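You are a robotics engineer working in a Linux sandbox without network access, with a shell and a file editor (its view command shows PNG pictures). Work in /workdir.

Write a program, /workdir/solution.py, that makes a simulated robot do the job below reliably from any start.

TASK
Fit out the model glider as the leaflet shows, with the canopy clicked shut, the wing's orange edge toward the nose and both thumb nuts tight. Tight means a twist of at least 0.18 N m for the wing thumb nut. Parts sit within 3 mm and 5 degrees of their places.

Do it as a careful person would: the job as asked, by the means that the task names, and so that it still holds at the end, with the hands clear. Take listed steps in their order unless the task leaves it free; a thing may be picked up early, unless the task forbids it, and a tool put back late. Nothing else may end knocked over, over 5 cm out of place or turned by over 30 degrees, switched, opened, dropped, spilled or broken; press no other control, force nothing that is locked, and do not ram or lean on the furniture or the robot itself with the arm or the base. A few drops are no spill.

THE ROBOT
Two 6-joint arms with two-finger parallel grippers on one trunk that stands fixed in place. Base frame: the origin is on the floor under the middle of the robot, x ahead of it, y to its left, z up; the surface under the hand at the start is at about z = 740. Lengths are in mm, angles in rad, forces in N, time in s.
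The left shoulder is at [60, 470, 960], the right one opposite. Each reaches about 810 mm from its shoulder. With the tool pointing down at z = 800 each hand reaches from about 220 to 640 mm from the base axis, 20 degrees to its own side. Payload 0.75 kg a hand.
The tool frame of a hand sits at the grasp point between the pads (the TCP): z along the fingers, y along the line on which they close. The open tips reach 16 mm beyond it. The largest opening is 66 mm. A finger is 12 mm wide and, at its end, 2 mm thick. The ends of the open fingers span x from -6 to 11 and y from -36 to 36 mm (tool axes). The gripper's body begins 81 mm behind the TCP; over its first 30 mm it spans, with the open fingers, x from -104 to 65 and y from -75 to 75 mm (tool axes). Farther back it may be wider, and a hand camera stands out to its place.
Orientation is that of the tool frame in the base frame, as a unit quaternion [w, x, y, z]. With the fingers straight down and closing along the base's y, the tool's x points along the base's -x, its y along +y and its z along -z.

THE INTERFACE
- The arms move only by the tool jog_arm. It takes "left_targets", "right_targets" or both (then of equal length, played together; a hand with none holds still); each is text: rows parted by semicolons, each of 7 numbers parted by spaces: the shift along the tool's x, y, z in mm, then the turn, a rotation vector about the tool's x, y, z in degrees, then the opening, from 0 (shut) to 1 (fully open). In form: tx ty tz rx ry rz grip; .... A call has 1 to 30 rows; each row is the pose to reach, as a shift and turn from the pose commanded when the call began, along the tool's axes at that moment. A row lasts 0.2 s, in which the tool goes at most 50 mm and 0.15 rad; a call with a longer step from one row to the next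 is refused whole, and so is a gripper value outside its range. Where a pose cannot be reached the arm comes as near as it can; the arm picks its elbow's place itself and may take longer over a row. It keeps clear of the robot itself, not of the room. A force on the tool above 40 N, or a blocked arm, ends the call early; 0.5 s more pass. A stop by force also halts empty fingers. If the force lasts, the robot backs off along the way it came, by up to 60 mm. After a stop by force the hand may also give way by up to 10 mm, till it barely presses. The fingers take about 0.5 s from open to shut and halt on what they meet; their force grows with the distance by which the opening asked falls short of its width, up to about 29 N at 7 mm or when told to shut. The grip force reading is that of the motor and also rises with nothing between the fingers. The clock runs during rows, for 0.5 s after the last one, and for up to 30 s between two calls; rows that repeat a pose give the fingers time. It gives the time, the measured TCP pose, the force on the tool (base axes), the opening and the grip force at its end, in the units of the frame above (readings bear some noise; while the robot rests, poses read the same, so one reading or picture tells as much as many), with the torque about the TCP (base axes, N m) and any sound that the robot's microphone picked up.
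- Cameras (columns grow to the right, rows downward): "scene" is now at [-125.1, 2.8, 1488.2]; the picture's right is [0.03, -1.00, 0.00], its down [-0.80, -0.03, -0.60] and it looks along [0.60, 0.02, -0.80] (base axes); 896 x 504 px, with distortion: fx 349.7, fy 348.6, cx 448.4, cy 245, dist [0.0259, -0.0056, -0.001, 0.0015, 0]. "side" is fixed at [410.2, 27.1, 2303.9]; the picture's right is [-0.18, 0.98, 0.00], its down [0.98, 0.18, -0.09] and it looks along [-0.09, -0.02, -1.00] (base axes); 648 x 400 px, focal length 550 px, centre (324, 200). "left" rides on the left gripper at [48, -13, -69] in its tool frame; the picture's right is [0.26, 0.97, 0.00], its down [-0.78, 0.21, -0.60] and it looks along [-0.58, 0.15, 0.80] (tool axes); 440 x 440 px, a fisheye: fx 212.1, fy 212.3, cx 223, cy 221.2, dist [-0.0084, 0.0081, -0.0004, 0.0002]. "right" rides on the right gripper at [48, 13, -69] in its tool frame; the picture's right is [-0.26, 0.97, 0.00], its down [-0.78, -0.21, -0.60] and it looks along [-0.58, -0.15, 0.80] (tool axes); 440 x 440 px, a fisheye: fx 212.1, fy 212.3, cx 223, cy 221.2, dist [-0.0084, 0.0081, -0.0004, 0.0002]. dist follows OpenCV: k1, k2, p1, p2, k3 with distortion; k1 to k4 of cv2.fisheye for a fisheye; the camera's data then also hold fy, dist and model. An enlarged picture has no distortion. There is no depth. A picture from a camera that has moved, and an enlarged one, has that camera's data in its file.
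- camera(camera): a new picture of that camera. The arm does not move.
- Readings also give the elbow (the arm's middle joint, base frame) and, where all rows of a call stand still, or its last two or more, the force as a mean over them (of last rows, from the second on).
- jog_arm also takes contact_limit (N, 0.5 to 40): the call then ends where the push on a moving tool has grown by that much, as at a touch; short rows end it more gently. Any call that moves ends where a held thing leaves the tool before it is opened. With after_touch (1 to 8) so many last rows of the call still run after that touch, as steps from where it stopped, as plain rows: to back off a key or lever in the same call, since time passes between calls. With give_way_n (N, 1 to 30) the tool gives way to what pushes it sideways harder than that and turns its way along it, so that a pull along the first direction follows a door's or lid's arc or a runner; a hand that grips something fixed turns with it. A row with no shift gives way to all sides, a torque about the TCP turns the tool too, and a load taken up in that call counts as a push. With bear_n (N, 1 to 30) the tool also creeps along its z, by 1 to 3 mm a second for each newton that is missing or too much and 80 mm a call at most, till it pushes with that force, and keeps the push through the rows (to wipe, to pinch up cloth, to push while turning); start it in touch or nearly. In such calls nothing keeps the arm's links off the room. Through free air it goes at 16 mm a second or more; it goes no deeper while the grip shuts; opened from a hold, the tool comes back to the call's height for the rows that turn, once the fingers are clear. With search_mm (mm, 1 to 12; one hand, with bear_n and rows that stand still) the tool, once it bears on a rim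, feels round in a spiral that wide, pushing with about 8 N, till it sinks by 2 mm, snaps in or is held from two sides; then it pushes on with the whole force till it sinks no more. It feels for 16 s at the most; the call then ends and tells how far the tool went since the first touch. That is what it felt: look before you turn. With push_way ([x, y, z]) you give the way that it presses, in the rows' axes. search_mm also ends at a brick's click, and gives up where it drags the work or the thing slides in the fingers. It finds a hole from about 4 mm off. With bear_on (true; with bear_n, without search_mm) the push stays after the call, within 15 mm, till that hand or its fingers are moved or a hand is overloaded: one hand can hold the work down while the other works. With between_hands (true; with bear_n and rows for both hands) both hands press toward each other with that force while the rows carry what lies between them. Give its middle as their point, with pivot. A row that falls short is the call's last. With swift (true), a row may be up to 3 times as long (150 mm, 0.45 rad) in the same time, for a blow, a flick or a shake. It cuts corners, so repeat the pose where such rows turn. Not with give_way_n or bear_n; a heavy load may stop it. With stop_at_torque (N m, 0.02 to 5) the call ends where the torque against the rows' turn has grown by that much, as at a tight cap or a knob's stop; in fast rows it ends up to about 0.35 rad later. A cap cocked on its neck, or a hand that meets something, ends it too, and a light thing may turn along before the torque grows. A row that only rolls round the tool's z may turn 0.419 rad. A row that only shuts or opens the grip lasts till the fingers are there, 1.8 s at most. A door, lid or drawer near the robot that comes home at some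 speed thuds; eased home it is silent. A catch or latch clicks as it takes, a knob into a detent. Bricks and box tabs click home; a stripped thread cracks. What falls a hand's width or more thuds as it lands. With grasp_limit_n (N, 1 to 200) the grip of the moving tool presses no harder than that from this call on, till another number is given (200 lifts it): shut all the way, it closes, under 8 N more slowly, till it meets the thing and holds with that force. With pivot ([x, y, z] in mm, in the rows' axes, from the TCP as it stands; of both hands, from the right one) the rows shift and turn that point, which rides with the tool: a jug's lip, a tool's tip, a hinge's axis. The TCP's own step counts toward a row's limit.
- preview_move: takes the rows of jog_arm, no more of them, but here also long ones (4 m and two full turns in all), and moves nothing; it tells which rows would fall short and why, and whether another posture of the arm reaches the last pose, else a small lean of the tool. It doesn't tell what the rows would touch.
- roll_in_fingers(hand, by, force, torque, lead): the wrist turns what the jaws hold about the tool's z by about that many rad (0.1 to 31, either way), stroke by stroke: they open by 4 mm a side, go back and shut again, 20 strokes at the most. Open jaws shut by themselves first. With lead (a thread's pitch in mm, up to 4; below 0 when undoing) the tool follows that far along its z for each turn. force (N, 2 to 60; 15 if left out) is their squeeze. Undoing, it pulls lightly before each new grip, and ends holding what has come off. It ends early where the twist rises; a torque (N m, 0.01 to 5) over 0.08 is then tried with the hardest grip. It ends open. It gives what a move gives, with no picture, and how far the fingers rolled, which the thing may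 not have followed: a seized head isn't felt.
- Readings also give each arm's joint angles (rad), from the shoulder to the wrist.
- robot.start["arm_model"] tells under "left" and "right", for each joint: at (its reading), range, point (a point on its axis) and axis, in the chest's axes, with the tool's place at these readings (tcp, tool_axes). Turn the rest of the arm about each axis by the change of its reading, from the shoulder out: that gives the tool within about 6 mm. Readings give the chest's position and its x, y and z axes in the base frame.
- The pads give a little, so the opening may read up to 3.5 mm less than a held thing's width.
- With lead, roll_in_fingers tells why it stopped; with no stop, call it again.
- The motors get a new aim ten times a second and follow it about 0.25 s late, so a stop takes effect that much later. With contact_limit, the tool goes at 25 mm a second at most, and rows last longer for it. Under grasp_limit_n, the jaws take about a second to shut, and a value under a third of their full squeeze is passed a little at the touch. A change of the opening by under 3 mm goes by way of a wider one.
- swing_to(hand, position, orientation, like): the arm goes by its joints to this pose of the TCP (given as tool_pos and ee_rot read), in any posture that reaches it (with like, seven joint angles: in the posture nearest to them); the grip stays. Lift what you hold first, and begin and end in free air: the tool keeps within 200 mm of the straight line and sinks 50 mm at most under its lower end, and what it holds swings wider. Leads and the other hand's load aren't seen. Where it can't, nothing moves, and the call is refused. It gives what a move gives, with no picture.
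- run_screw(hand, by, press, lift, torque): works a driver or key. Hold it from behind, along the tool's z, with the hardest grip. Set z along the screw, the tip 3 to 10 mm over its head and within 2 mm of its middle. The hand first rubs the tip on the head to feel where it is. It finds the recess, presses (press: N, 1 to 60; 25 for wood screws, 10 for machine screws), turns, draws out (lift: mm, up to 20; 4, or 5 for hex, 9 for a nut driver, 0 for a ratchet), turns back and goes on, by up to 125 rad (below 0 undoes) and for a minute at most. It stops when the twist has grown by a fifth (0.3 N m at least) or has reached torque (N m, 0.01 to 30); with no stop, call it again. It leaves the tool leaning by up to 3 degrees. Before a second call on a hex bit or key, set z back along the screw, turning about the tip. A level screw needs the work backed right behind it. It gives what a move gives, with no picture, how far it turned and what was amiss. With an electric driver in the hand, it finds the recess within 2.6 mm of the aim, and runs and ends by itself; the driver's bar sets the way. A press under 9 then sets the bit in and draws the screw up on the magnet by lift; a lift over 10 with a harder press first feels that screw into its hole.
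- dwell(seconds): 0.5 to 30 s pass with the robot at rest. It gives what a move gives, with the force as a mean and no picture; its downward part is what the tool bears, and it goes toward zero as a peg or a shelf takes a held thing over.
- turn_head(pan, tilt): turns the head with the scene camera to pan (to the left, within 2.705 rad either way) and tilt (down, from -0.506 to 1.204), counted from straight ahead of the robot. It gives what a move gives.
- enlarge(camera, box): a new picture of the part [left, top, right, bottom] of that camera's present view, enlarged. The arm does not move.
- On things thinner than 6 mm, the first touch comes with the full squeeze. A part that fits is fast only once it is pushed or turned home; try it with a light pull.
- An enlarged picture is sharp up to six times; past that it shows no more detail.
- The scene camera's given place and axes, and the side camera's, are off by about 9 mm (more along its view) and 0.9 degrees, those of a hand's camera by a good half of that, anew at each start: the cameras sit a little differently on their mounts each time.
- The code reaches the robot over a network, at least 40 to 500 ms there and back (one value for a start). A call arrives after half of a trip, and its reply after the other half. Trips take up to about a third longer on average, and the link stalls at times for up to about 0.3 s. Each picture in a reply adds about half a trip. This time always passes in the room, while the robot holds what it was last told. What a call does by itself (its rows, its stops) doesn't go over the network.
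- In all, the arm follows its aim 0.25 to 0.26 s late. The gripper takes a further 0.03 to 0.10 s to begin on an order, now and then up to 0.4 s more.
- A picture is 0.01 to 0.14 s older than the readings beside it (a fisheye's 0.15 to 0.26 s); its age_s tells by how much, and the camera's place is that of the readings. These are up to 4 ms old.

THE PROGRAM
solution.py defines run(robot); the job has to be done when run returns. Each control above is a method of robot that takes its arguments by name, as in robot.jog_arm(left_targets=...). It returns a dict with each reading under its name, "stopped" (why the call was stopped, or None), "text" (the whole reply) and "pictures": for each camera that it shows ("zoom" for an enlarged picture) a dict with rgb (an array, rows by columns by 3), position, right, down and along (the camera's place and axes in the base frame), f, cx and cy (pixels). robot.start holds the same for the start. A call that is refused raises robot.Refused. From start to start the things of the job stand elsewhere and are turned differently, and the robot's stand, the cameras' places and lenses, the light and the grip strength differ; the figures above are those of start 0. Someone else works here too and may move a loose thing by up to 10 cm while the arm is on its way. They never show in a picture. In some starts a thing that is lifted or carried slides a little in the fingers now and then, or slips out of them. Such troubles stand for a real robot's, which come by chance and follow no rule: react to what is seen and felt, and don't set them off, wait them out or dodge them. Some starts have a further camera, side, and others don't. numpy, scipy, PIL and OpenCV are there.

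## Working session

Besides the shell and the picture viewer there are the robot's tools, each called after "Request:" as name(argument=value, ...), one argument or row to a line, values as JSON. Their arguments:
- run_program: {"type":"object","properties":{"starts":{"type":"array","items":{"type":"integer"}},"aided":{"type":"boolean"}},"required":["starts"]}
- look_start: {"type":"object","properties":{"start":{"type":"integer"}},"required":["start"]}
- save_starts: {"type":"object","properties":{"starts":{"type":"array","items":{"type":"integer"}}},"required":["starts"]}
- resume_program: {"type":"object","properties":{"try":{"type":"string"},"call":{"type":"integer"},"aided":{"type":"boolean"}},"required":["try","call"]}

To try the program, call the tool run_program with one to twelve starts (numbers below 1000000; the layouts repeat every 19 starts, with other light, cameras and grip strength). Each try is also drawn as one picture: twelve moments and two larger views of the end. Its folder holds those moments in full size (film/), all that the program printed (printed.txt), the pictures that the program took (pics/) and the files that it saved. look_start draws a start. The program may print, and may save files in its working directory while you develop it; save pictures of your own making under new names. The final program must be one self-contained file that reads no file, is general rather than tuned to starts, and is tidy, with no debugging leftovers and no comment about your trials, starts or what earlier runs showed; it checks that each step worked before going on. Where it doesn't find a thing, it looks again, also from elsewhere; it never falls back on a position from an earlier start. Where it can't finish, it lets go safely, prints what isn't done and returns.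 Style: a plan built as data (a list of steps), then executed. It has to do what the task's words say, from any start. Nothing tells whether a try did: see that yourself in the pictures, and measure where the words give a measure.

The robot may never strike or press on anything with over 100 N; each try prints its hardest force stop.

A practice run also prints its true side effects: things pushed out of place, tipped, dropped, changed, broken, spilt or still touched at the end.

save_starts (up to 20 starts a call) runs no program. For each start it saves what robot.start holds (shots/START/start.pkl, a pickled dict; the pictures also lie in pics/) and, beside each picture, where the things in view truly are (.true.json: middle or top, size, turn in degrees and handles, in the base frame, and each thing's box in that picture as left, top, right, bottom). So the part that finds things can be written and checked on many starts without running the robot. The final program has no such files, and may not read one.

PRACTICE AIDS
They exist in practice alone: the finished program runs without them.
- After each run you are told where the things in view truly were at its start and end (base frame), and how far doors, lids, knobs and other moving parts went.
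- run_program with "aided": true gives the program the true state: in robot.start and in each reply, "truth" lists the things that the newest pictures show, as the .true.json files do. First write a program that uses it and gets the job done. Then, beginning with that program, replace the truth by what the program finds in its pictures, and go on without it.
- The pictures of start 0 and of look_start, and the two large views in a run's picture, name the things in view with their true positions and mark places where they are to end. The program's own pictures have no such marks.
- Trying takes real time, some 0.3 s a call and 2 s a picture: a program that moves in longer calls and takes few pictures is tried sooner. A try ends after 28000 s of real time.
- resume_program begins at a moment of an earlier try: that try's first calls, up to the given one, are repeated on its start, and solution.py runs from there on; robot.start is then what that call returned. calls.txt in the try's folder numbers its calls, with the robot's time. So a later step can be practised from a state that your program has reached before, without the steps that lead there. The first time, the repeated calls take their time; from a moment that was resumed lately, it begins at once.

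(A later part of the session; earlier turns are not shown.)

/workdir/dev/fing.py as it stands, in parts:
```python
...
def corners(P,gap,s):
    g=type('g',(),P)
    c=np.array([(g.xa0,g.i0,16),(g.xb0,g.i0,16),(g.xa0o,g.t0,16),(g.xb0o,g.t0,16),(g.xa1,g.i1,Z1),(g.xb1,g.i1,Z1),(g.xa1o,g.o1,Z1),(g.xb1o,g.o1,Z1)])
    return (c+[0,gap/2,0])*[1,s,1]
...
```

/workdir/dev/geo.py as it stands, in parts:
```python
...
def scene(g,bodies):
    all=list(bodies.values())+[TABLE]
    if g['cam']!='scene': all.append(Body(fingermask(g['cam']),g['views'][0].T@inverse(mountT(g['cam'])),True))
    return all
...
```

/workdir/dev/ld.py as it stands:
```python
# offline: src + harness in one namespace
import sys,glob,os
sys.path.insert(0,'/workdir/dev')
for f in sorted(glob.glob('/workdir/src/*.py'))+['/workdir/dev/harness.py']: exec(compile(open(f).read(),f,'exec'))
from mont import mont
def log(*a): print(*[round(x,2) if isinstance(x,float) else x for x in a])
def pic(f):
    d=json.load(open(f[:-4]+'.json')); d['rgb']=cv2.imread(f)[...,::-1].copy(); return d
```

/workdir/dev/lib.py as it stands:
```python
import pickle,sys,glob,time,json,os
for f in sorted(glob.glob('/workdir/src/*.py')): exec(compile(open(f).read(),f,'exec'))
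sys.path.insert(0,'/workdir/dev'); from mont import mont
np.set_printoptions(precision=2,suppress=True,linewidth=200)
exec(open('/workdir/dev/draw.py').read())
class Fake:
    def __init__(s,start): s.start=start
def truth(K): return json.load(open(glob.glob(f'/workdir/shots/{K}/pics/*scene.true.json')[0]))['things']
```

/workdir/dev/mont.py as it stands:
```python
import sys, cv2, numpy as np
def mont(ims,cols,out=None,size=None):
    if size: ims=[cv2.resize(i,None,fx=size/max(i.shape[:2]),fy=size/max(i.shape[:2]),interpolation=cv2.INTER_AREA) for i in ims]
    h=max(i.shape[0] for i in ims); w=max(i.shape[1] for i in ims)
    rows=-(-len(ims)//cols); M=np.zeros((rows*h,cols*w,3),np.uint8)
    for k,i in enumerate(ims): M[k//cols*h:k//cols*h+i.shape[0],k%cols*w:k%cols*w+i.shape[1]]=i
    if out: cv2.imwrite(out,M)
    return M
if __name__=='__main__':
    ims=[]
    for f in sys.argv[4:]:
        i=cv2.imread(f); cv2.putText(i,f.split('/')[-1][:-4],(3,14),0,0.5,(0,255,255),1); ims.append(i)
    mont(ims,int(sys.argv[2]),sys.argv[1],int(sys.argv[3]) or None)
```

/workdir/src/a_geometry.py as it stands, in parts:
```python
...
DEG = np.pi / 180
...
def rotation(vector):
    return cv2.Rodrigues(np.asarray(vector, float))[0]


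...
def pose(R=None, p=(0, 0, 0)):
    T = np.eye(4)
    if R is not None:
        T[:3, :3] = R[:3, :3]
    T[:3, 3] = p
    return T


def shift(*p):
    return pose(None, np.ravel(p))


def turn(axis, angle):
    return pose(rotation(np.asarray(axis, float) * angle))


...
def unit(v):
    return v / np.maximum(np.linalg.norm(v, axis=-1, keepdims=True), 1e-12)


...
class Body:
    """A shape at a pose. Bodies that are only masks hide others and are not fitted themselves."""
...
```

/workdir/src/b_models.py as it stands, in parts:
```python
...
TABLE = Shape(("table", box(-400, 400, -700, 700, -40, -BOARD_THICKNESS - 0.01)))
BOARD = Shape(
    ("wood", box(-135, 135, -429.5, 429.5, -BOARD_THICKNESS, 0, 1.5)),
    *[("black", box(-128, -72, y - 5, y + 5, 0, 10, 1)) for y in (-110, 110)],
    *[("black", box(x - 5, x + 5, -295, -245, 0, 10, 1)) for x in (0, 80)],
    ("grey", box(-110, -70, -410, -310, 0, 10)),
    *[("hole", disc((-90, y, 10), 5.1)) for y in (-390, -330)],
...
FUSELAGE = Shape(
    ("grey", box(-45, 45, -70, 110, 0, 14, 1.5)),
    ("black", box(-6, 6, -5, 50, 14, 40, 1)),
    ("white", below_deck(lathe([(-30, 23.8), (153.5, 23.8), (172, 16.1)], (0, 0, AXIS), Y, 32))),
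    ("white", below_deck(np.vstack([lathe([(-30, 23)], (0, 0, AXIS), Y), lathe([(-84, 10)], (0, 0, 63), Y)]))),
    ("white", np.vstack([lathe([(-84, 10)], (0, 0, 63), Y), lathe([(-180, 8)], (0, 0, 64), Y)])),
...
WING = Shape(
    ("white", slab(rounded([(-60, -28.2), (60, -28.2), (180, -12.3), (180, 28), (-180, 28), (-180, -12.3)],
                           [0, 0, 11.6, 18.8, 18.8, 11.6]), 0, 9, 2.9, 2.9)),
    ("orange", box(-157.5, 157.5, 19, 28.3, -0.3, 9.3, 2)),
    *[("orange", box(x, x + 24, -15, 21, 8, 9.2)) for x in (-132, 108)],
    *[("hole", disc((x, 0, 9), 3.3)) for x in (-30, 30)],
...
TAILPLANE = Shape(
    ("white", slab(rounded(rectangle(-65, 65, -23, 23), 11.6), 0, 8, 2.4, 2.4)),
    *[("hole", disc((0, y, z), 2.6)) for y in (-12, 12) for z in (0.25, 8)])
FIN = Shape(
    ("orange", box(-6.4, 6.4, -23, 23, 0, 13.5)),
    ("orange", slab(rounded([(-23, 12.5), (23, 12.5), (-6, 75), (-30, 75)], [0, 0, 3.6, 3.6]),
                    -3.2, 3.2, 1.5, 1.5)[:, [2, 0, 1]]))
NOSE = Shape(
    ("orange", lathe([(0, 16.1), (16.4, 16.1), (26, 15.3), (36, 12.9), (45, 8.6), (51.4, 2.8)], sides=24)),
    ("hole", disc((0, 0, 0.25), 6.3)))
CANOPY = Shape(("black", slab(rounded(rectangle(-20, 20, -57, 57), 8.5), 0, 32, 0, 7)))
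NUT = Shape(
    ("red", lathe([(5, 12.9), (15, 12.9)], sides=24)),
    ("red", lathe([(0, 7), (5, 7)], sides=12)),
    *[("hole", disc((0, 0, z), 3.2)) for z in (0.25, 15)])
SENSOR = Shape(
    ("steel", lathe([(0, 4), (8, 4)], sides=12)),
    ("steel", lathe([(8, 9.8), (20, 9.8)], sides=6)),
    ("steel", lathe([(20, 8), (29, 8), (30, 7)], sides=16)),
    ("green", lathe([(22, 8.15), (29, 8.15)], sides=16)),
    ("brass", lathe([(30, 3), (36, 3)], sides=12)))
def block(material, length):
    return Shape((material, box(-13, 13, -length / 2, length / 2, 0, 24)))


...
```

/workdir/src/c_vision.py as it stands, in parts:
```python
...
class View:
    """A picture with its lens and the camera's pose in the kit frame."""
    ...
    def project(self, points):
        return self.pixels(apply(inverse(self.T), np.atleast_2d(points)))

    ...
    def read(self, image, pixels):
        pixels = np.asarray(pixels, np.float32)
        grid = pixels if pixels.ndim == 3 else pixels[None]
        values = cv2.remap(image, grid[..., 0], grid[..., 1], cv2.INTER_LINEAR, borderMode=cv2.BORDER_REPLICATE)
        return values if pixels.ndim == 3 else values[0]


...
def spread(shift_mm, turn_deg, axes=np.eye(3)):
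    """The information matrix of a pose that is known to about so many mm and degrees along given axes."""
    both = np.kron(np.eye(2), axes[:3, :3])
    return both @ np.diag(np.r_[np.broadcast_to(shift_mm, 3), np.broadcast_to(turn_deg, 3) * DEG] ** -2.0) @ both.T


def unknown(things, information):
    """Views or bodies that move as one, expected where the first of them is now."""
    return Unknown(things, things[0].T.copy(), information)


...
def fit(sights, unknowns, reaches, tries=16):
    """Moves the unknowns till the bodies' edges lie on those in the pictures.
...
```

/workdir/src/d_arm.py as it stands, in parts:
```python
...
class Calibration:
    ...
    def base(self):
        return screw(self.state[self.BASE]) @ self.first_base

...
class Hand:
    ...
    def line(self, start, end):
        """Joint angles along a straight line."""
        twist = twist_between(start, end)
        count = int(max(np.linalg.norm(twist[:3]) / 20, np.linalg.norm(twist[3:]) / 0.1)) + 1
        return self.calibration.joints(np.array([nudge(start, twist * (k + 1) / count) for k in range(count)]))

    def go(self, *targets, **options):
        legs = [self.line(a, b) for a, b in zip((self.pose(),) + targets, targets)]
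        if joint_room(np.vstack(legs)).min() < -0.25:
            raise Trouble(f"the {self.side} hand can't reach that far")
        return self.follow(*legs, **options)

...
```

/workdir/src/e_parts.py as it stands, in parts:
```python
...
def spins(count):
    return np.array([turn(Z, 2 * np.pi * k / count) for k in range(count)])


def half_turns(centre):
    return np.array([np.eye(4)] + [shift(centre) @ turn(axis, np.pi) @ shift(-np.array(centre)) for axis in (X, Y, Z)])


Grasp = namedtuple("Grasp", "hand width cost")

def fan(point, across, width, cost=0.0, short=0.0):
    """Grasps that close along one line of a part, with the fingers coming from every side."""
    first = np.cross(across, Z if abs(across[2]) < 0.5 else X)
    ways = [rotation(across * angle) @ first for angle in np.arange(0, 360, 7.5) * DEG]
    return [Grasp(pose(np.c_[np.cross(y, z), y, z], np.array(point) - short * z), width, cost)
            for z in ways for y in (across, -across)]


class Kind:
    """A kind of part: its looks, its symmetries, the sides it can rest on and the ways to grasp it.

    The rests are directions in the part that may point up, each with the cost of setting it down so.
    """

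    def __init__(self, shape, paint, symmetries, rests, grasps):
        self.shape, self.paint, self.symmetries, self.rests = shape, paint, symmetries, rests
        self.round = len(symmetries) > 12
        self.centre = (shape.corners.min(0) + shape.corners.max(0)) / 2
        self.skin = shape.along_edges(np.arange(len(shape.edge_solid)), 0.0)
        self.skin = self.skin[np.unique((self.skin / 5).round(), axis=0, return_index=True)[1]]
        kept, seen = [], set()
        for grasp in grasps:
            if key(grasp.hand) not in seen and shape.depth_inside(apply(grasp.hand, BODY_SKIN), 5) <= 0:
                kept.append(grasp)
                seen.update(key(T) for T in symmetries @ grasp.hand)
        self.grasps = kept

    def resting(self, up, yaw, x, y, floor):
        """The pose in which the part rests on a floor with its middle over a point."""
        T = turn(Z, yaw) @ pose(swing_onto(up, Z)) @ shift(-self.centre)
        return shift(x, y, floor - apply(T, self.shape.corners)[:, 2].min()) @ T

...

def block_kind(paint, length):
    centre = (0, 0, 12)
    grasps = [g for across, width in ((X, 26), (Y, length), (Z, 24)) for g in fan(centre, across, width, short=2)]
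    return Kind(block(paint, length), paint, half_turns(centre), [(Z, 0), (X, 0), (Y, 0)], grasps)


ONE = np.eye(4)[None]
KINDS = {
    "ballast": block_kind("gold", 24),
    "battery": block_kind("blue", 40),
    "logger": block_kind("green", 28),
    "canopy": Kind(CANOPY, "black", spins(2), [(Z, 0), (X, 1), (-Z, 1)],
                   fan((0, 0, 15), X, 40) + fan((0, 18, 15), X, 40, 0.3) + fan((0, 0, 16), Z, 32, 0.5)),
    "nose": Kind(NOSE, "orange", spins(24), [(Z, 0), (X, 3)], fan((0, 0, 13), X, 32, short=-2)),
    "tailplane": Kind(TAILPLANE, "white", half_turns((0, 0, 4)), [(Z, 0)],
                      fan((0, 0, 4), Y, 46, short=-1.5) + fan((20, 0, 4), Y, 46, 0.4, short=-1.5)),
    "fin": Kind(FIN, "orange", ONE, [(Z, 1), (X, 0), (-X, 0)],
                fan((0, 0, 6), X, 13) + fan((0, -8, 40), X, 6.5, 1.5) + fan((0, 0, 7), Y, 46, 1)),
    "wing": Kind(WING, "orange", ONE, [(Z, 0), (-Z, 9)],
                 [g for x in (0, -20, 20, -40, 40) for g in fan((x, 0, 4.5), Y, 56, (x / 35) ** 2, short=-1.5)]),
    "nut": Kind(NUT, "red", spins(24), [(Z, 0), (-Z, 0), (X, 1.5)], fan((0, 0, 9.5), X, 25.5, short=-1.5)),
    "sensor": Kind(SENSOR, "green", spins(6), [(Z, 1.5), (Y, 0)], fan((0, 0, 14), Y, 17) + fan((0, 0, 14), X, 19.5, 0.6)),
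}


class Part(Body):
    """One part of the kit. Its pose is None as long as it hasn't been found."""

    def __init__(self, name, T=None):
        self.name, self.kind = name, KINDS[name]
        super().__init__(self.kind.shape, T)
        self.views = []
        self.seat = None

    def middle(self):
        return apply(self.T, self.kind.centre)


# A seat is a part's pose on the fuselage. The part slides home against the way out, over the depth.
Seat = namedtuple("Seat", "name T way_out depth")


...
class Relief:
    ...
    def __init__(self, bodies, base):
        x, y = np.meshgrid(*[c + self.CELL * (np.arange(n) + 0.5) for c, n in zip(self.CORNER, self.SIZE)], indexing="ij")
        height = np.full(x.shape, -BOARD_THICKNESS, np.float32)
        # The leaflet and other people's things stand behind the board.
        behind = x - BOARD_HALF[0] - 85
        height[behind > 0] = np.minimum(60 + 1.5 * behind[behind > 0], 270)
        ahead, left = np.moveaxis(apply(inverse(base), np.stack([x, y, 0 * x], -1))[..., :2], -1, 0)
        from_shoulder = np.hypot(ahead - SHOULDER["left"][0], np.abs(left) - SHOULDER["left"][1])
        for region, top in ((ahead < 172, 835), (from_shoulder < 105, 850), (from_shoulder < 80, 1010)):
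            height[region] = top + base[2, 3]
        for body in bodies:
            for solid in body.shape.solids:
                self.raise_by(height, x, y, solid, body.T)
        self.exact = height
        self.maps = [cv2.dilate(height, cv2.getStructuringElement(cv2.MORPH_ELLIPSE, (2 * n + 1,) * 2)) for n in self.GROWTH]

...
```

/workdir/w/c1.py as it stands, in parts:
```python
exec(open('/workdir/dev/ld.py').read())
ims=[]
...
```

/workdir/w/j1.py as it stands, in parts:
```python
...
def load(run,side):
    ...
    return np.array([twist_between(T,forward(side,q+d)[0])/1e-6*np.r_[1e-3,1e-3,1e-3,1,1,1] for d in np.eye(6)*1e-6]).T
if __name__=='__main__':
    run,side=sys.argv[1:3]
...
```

View /workdir/w/m.png

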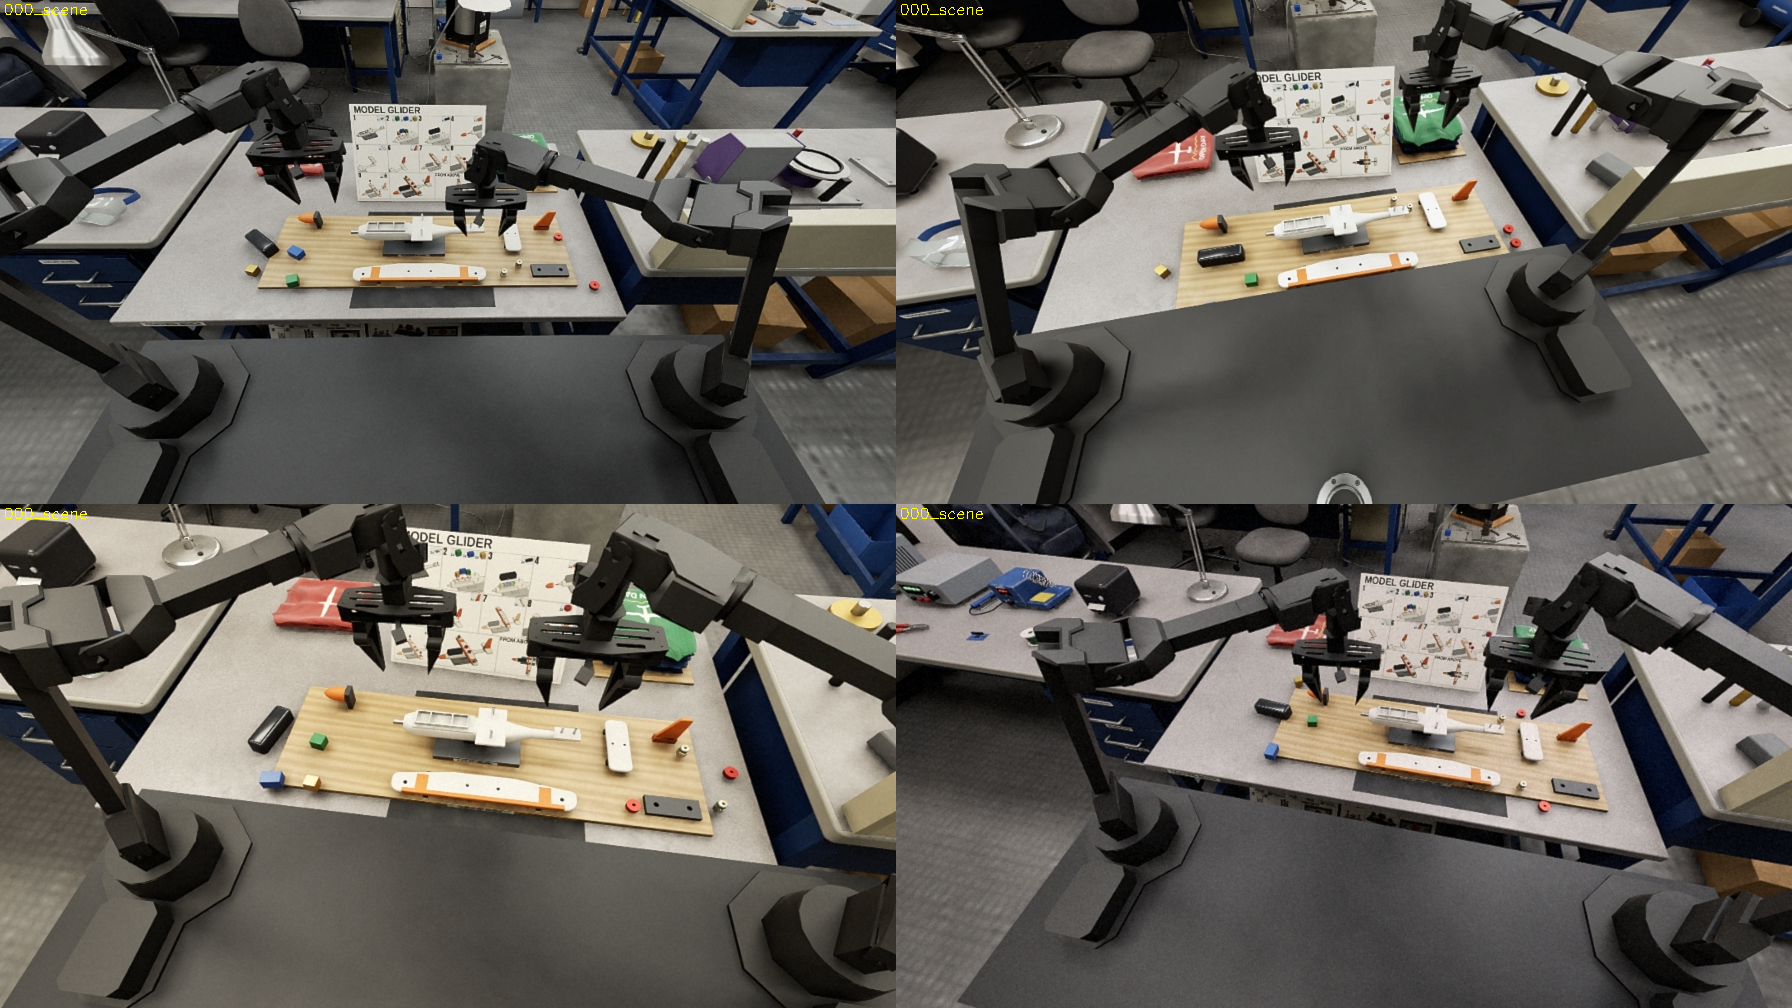

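View /workdir/w/m2.png

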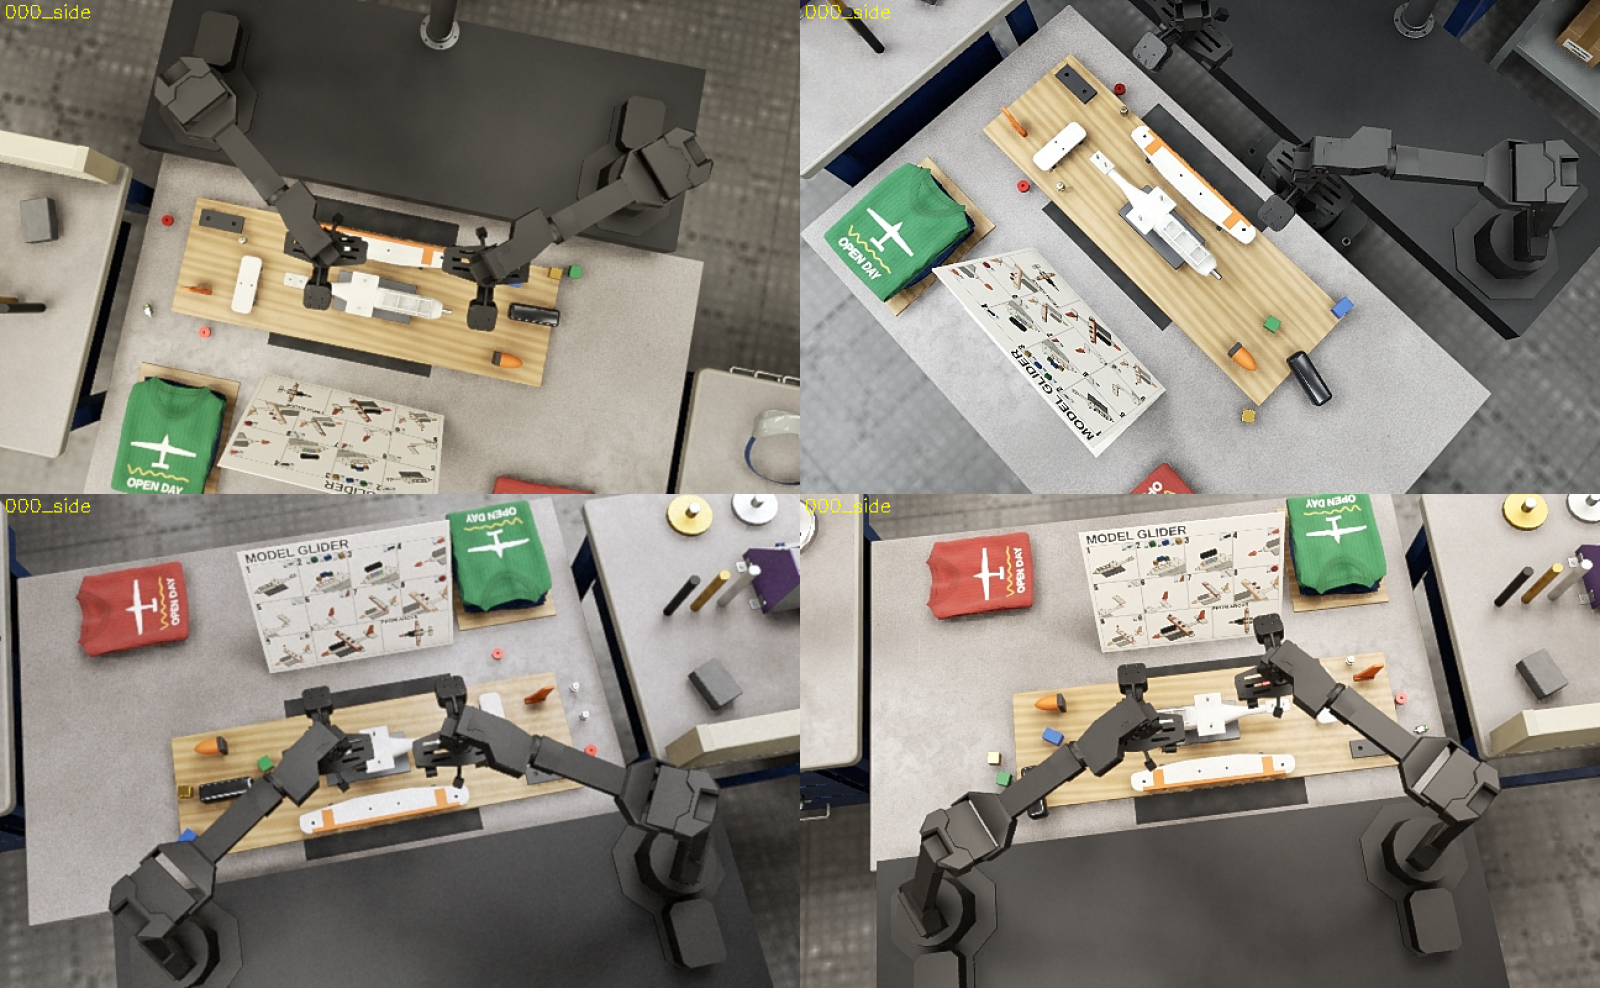

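```bash
cd /workdir && cat > w/room.py <<'E'
exec(open('/workdir/dev/ld.py').read())
def view(K,cam):
    th=json.load(open(glob.glob(f'/workdir/shots/{K}/pics/*scene.true.json')[0]))['things']; B=[x for x in th if 'board' in x['name']][0]['centre']
    v=View(pic(f'/workdir/shots/{K}/pics/000_{cam}.png')); v.T=shift(-B[0],-B[1],-752)@v.given
    bodies=[Body(TABLE,np.eye(4)),Body(BOARD,np.eye(4)),Body(FUSELAGE,shift(10,0,0))]
    fit([(v,bodies[1:],bodies)],[unknown([v],spread(12,1))],(12,6,3)); return v
def ortho(v,z,x0,x1,y0,y1,s=1.0):
    g=np.mgrid[x1:x0:-1/s,y1:y0:-1/s].transpose(1,2,0); p=v.project(np.c_[g.reshape(-1,2),np.full(g.size//2,z)])
    im=np.ascontiguousarray(v.read(v.rgb,p.reshape(g.shape))[...,::-1])
    for x in range(-600,900,100): cv2.line(im,(0,int((x1-x)*s)),(2000,int((x1-x)*s)),(0,255,255),1); cv2.putText(im,str(x),(0,int((x1-x)*s)),0,.4,(0,0,255))
    for y in range(-1200,1200,100): cv2.line(im,(int((y1-y)*s),0),(int((y1-y)*s),2000),(0,255,255),1); cv2.putText(im,str(y),(int((y1-y)*s),12),0,.4,(0,0,255))
    return im
if __name__=='__main__':
    vs=[view(10,'side'),view(9,'scene'),view(12,'scene')]
    mont([ortho(v,z,-300,600,-900,-300,.8) for z in(118,) for v in vs]+[ortho(vs[0],-12,-300,600,-900,-300,.8)],4,'w/m.png')
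E
python3 w/room.py
```

```text
(no output)
```

View /workdir/w/m.png

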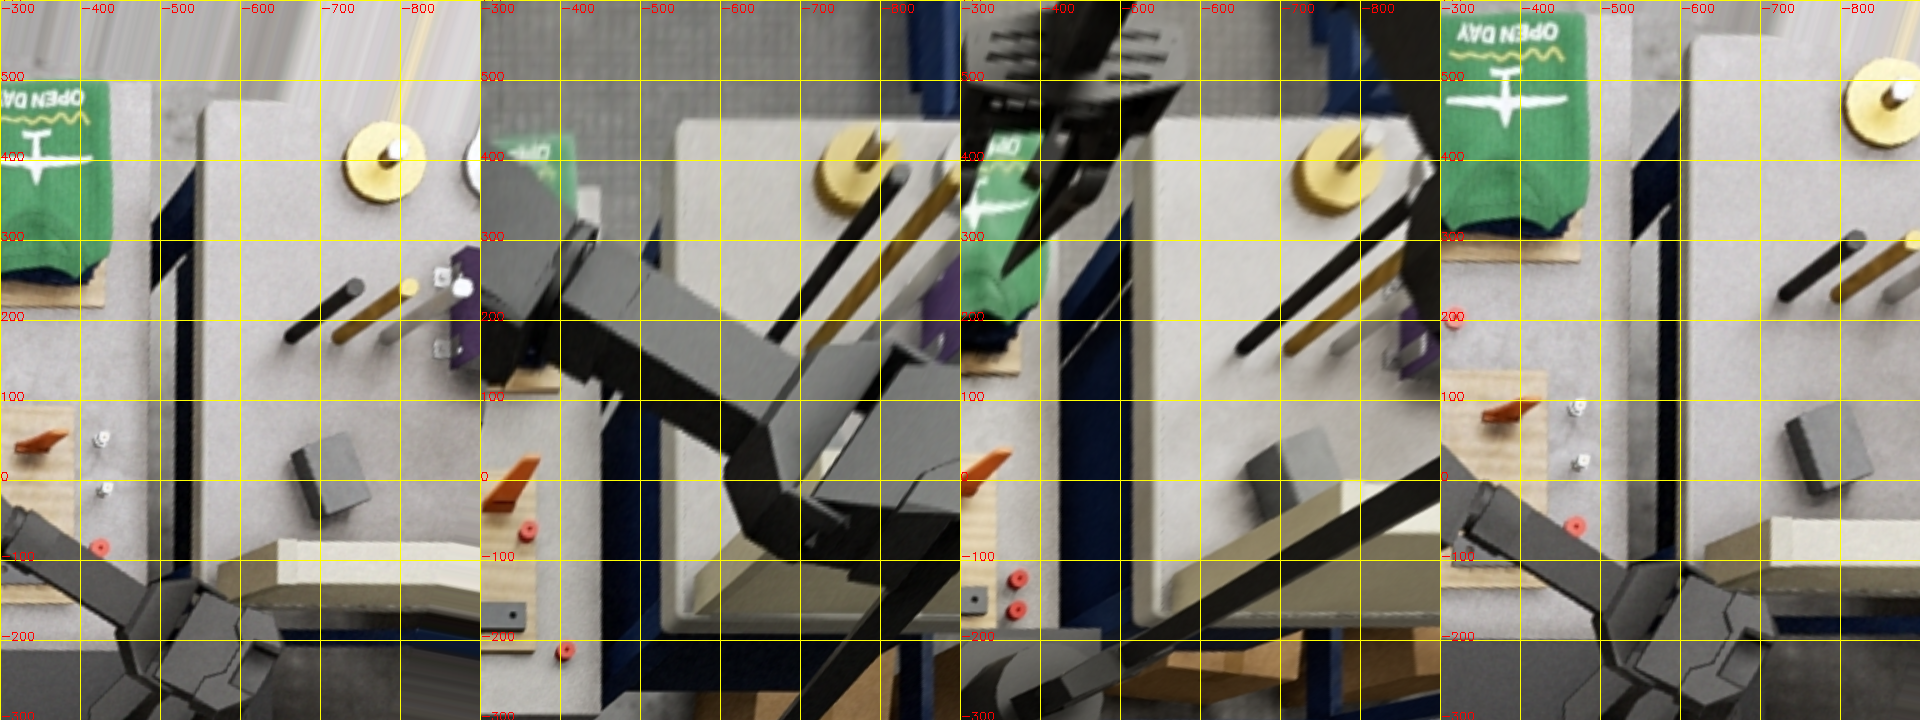

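```bash
cd /workdir && python3 - <<'E'
import re
p='src/e_parts.py'; s=open(p).read()
s=s.replace('''def fan(point, across, width, cost=0.0, short=0.0):
    """Grasps that close along one line of a part, with the fingers coming from every side."""
    first = np.cross(across, Z if abs(across[2]) < 0.5 else X)
    ways = [rotation(across * angle) @ first for angle in np.arange(0, 360, 7.5) * DEG]
    return [Grasp(pose(np.c_[np.cross(y, z), y, z], np.array(point) - short * z), width, cost)
            for z in ways for y in (across, -across)]
''','''def fan(point, across, width, cost=0.0, tips=(0, 0, 0)):
    """Grasps that close along one line of a part, with the fingers coming from every side.

    The fingertips are off the point by tips, in the hand's axes.
    """
    first = np.cross(across, Z if abs(across[2]) < 0.5 else X)
    ways = [rotation(across * angle) @ first for angle in np.arange(0, 360, 7.5) * DEG]
    return [Grasp(pose(np.c_[np.cross(y, z), y, z], point) @ shift(tips), width, cost) for z in ways for y in (across, -across)]
''')
s=s.replace('''    The rests are directions in the part that may point up, each with the cost of setting it down so.
    """

    def __init__(self, shape, paint, symmetries, rests, grasps):
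        self.shape, self.paint, self.symmetries, self.rests = shape, paint, symmetries, rests
        self.round = len(symmetries) > 12
        self.centre = (shape.corners.min(0) + shape.corners.max(0)) / 2
''','''    The rests are directions in the part that may point up, each with the cost of setting it down so.
    The mix-ups are turns after which the part looks nearly the same.
    """

    def __init__(self, shape, paint, symmetries, rests, grasps, mix_ups=()):
        self.shape, self.paint, self.symmetries, self.rests = shape, paint, symmetries, rests
        self.round = len(symmetries) > 12
        self.centre = (shape.corners.min(0) + shape.corners.max(0)) / 2
        self.mix_ups = [shift(self.centre) @ T @ shift(-self.centre) for T in mix_ups]
''')
s=s.replace('''    def resting(self, up,''','''    def yaws(self, up, step):
        """The headings that differ for the part when it rests with a direction up."""
        return np.arange(0, 6.28 / (self.symmetries[:, :3, :3] @ up @ up > 0.99).sum(), step)

    def resting(self, up,''')
a=s.index('def block_kind'); b=s.index('class Part(Body)')
s=s[:a]+'''def block_kind(paint, length):
    centre = (0, 0, 12)
    grasps = [g for across, width in ((X, 26), (Y, length), (Z, 24)) for g in fan(centre, across, width, tips=(0, 0, -1))]
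    quarters = [turn(axis, 90 * DEG) for axis in (X, Y, Z)] + [turn(unit(X + Y + Z), angle * DEG) for angle in (120, 240)]
    mix_ups = {24: quarters[1:3], 28: quarters, 40: quarters[1:2]}[length]
    return Kind(block(paint, length), paint, half_turns(centre), [(Z, 0), (X, 0), (Y, 0)], grasps, mix_ups)


ONE = np.eye(4)[None]
KINDS = {
    "ballast": block_kind("gold", 24),
    "battery": block_kind("blue", 40),
    "logger": block_kind("green", 28),
    "canopy": Kind(CANOPY, "black", spins(2), [(Z, 0), (X, 1), (-Z, 1)],
                   fan((0, 0, 15), X, 40) + fan((0, 18, 15), X, 40, 0.3) + fan((0, 0, 16), Z, 32, 0.5),
                   [turn(Y, angle * DEG) for angle in (90, 180, 270)]),
    "nose": Kind(NOSE, "orange", spins(24), [(Z, 0), (X, 3)], fan((0, 0, 13), X, 32, tips=(0, 0, 2))),
    "tailplane": Kind(TAILPLANE, "white", half_turns((0, 0, 4)), [(Z, 0)],
                      fan((0, 0, 4), Y, 46, tips=(0, 0, 1.5)) + fan((20, 0, 4), Y, 46, 0.4, tips=(0, 0, 1.5))),
    "fin": Kind(FIN, "orange", ONE, [(Z, 1), (X, 0), (-X, 0)],
                fan((0, 0, 6), X, 13) + fan((0, -8, 40), X, 6.5, 1.5) + fan((0, 0, 7), Y, 46, 1)),
    "wing": Kind(WING, "orange", ONE, [(Z, 0), (-Z, 9)],
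                 [g for x in (0, -20, 20, -40, 40) for g in fan((x, 0, 4.5), Y, 56, (x / 35) ** 2, tips=(0, 0, 1.5))]),
    # A nut is held near the wrist's roll axis, which runs beside the middle of the fingertips.
    "nut": Kind(NUT, "red", spins(24), [(Z, 0), (-Z, 0), (X, 1.5)], fan((0, 0, 9.5), X, 25.5, tips=(2, 0, 4)), [turn(X, np.pi)]),
    "sensor": Kind(SENSOR, "steel", spins(6), [(Z, 1.5), (Y, 0)], fan((0, 0, 14), Y, 17, tips=(0, 0, 1))),
}


'''+s[b:]
s=s.replace('''        self.views = []
        self.seat = None
''','''        self.views = []
        self.seat = None
        self.last_seen = np.zeros(3)
''')
s=s.replace('''# A seat is a part's pose on the fuselage. The part slides home against the way out, over the depth.
Seat = namedtuple("Seat", "name T way_out depth")
''','''# A seat is a part's pose on the fuselage. The part slides home along its own z, over the depth, and is
# let go when it has the rest to go. The spot is where fingertips can press it home, in the part's frame.
Seat = namedtuple("Seat", "name T depth rest spot", defaults=(0, None))
''')
s=s.replace('''        height[behind > 0] = np.minimum(60 + 1.5 * behind[behind > 0], 270)
''','''        height[behind > 0] = np.minimum(60 + 1.5 * behind[behind > 0], 270)
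        # Higher benches with tall things on them flank the table.
        for region, top in (((y < -545) | (y > 745), 112), ((y < -635) | (y < -562) & (np.abs(x + 140) < 45), 285)):
            height[region] = np.maximum(height[region], top)
''')
s=s.replace("            height[region] = top + base[2, 3]\n","            height[region] = np.maximum(height[region], top + base[2, 3])\n")
open(p,'w').write(s)
E
grep -n "def strain" -A12 src/h_routes.py | head -5; cat dev/t2.py
```

```text
9:def strain(hand, poses):
10-    """What it costs to work at each hand pose; infinite where the hand can't get there from above."""
11-    joints = hand.calibration.joints(poses)
12-    room = np.minimum(joint_room(joints), joint_room(hand.calibration.joints(raised(poses, HOVER))) + 0.06)
13-    tilt = np.arccos(np.clip(-poses[:, 2, 2], -1, 1))
t00=__import__('time').time()
exec(open('/workdir/dev/lib.py').read())
print('load',time.time()-t00,{k:len(v.grasps) for k,v in KINDS.items()},len(FINGER_SKIN),len(SHANK_SKIN),len(BODY_SKIN))
ims=[]
for K in range(19):
    s=pickle.load(open(f'shots/{K}/start.pkl','rb')); w=World(Fake(s)); t=time.time()
    v=w.find_board(s['pictures']['scene']); B=[x for x in truth(K) if 'board' in x['name']][0]['centre']
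    if v is None: print(K,'none'); continue
    o=[K,(inverse(w.base)[:2,3]-B[:2]).round(),(rotvec(w.base)[2]/DEG).round(1),round(Edges(v,w.board,w.scenery(v)).support(),2)]
    for h in w.hands.values():
        vv=View(s['pictures'][h.side]); m0=h.calibration.mount; sp=w.find_fingers(h,[vv]); o+=['|',round(sp,2),tw(m0,h.calibration.mount)[:3].round()]
        T0=h.calibration.camera(h.joints); w.look(h,vv); o+=[tw(T0,vv.T).round(),round(Edges(vv,w.board,w.scenery(vv)).support(),2)]
        ims.append(draw(vv,[w.board,w.fuselage],w.scenery(vv)))
    print(*o,tw(shift(10,0,0),w.fuselage.T)[[0,1,5]].round(1),'%.1fs'%(time.time()-t))
mont(ims[:12],4,'w/m.png',360)
```

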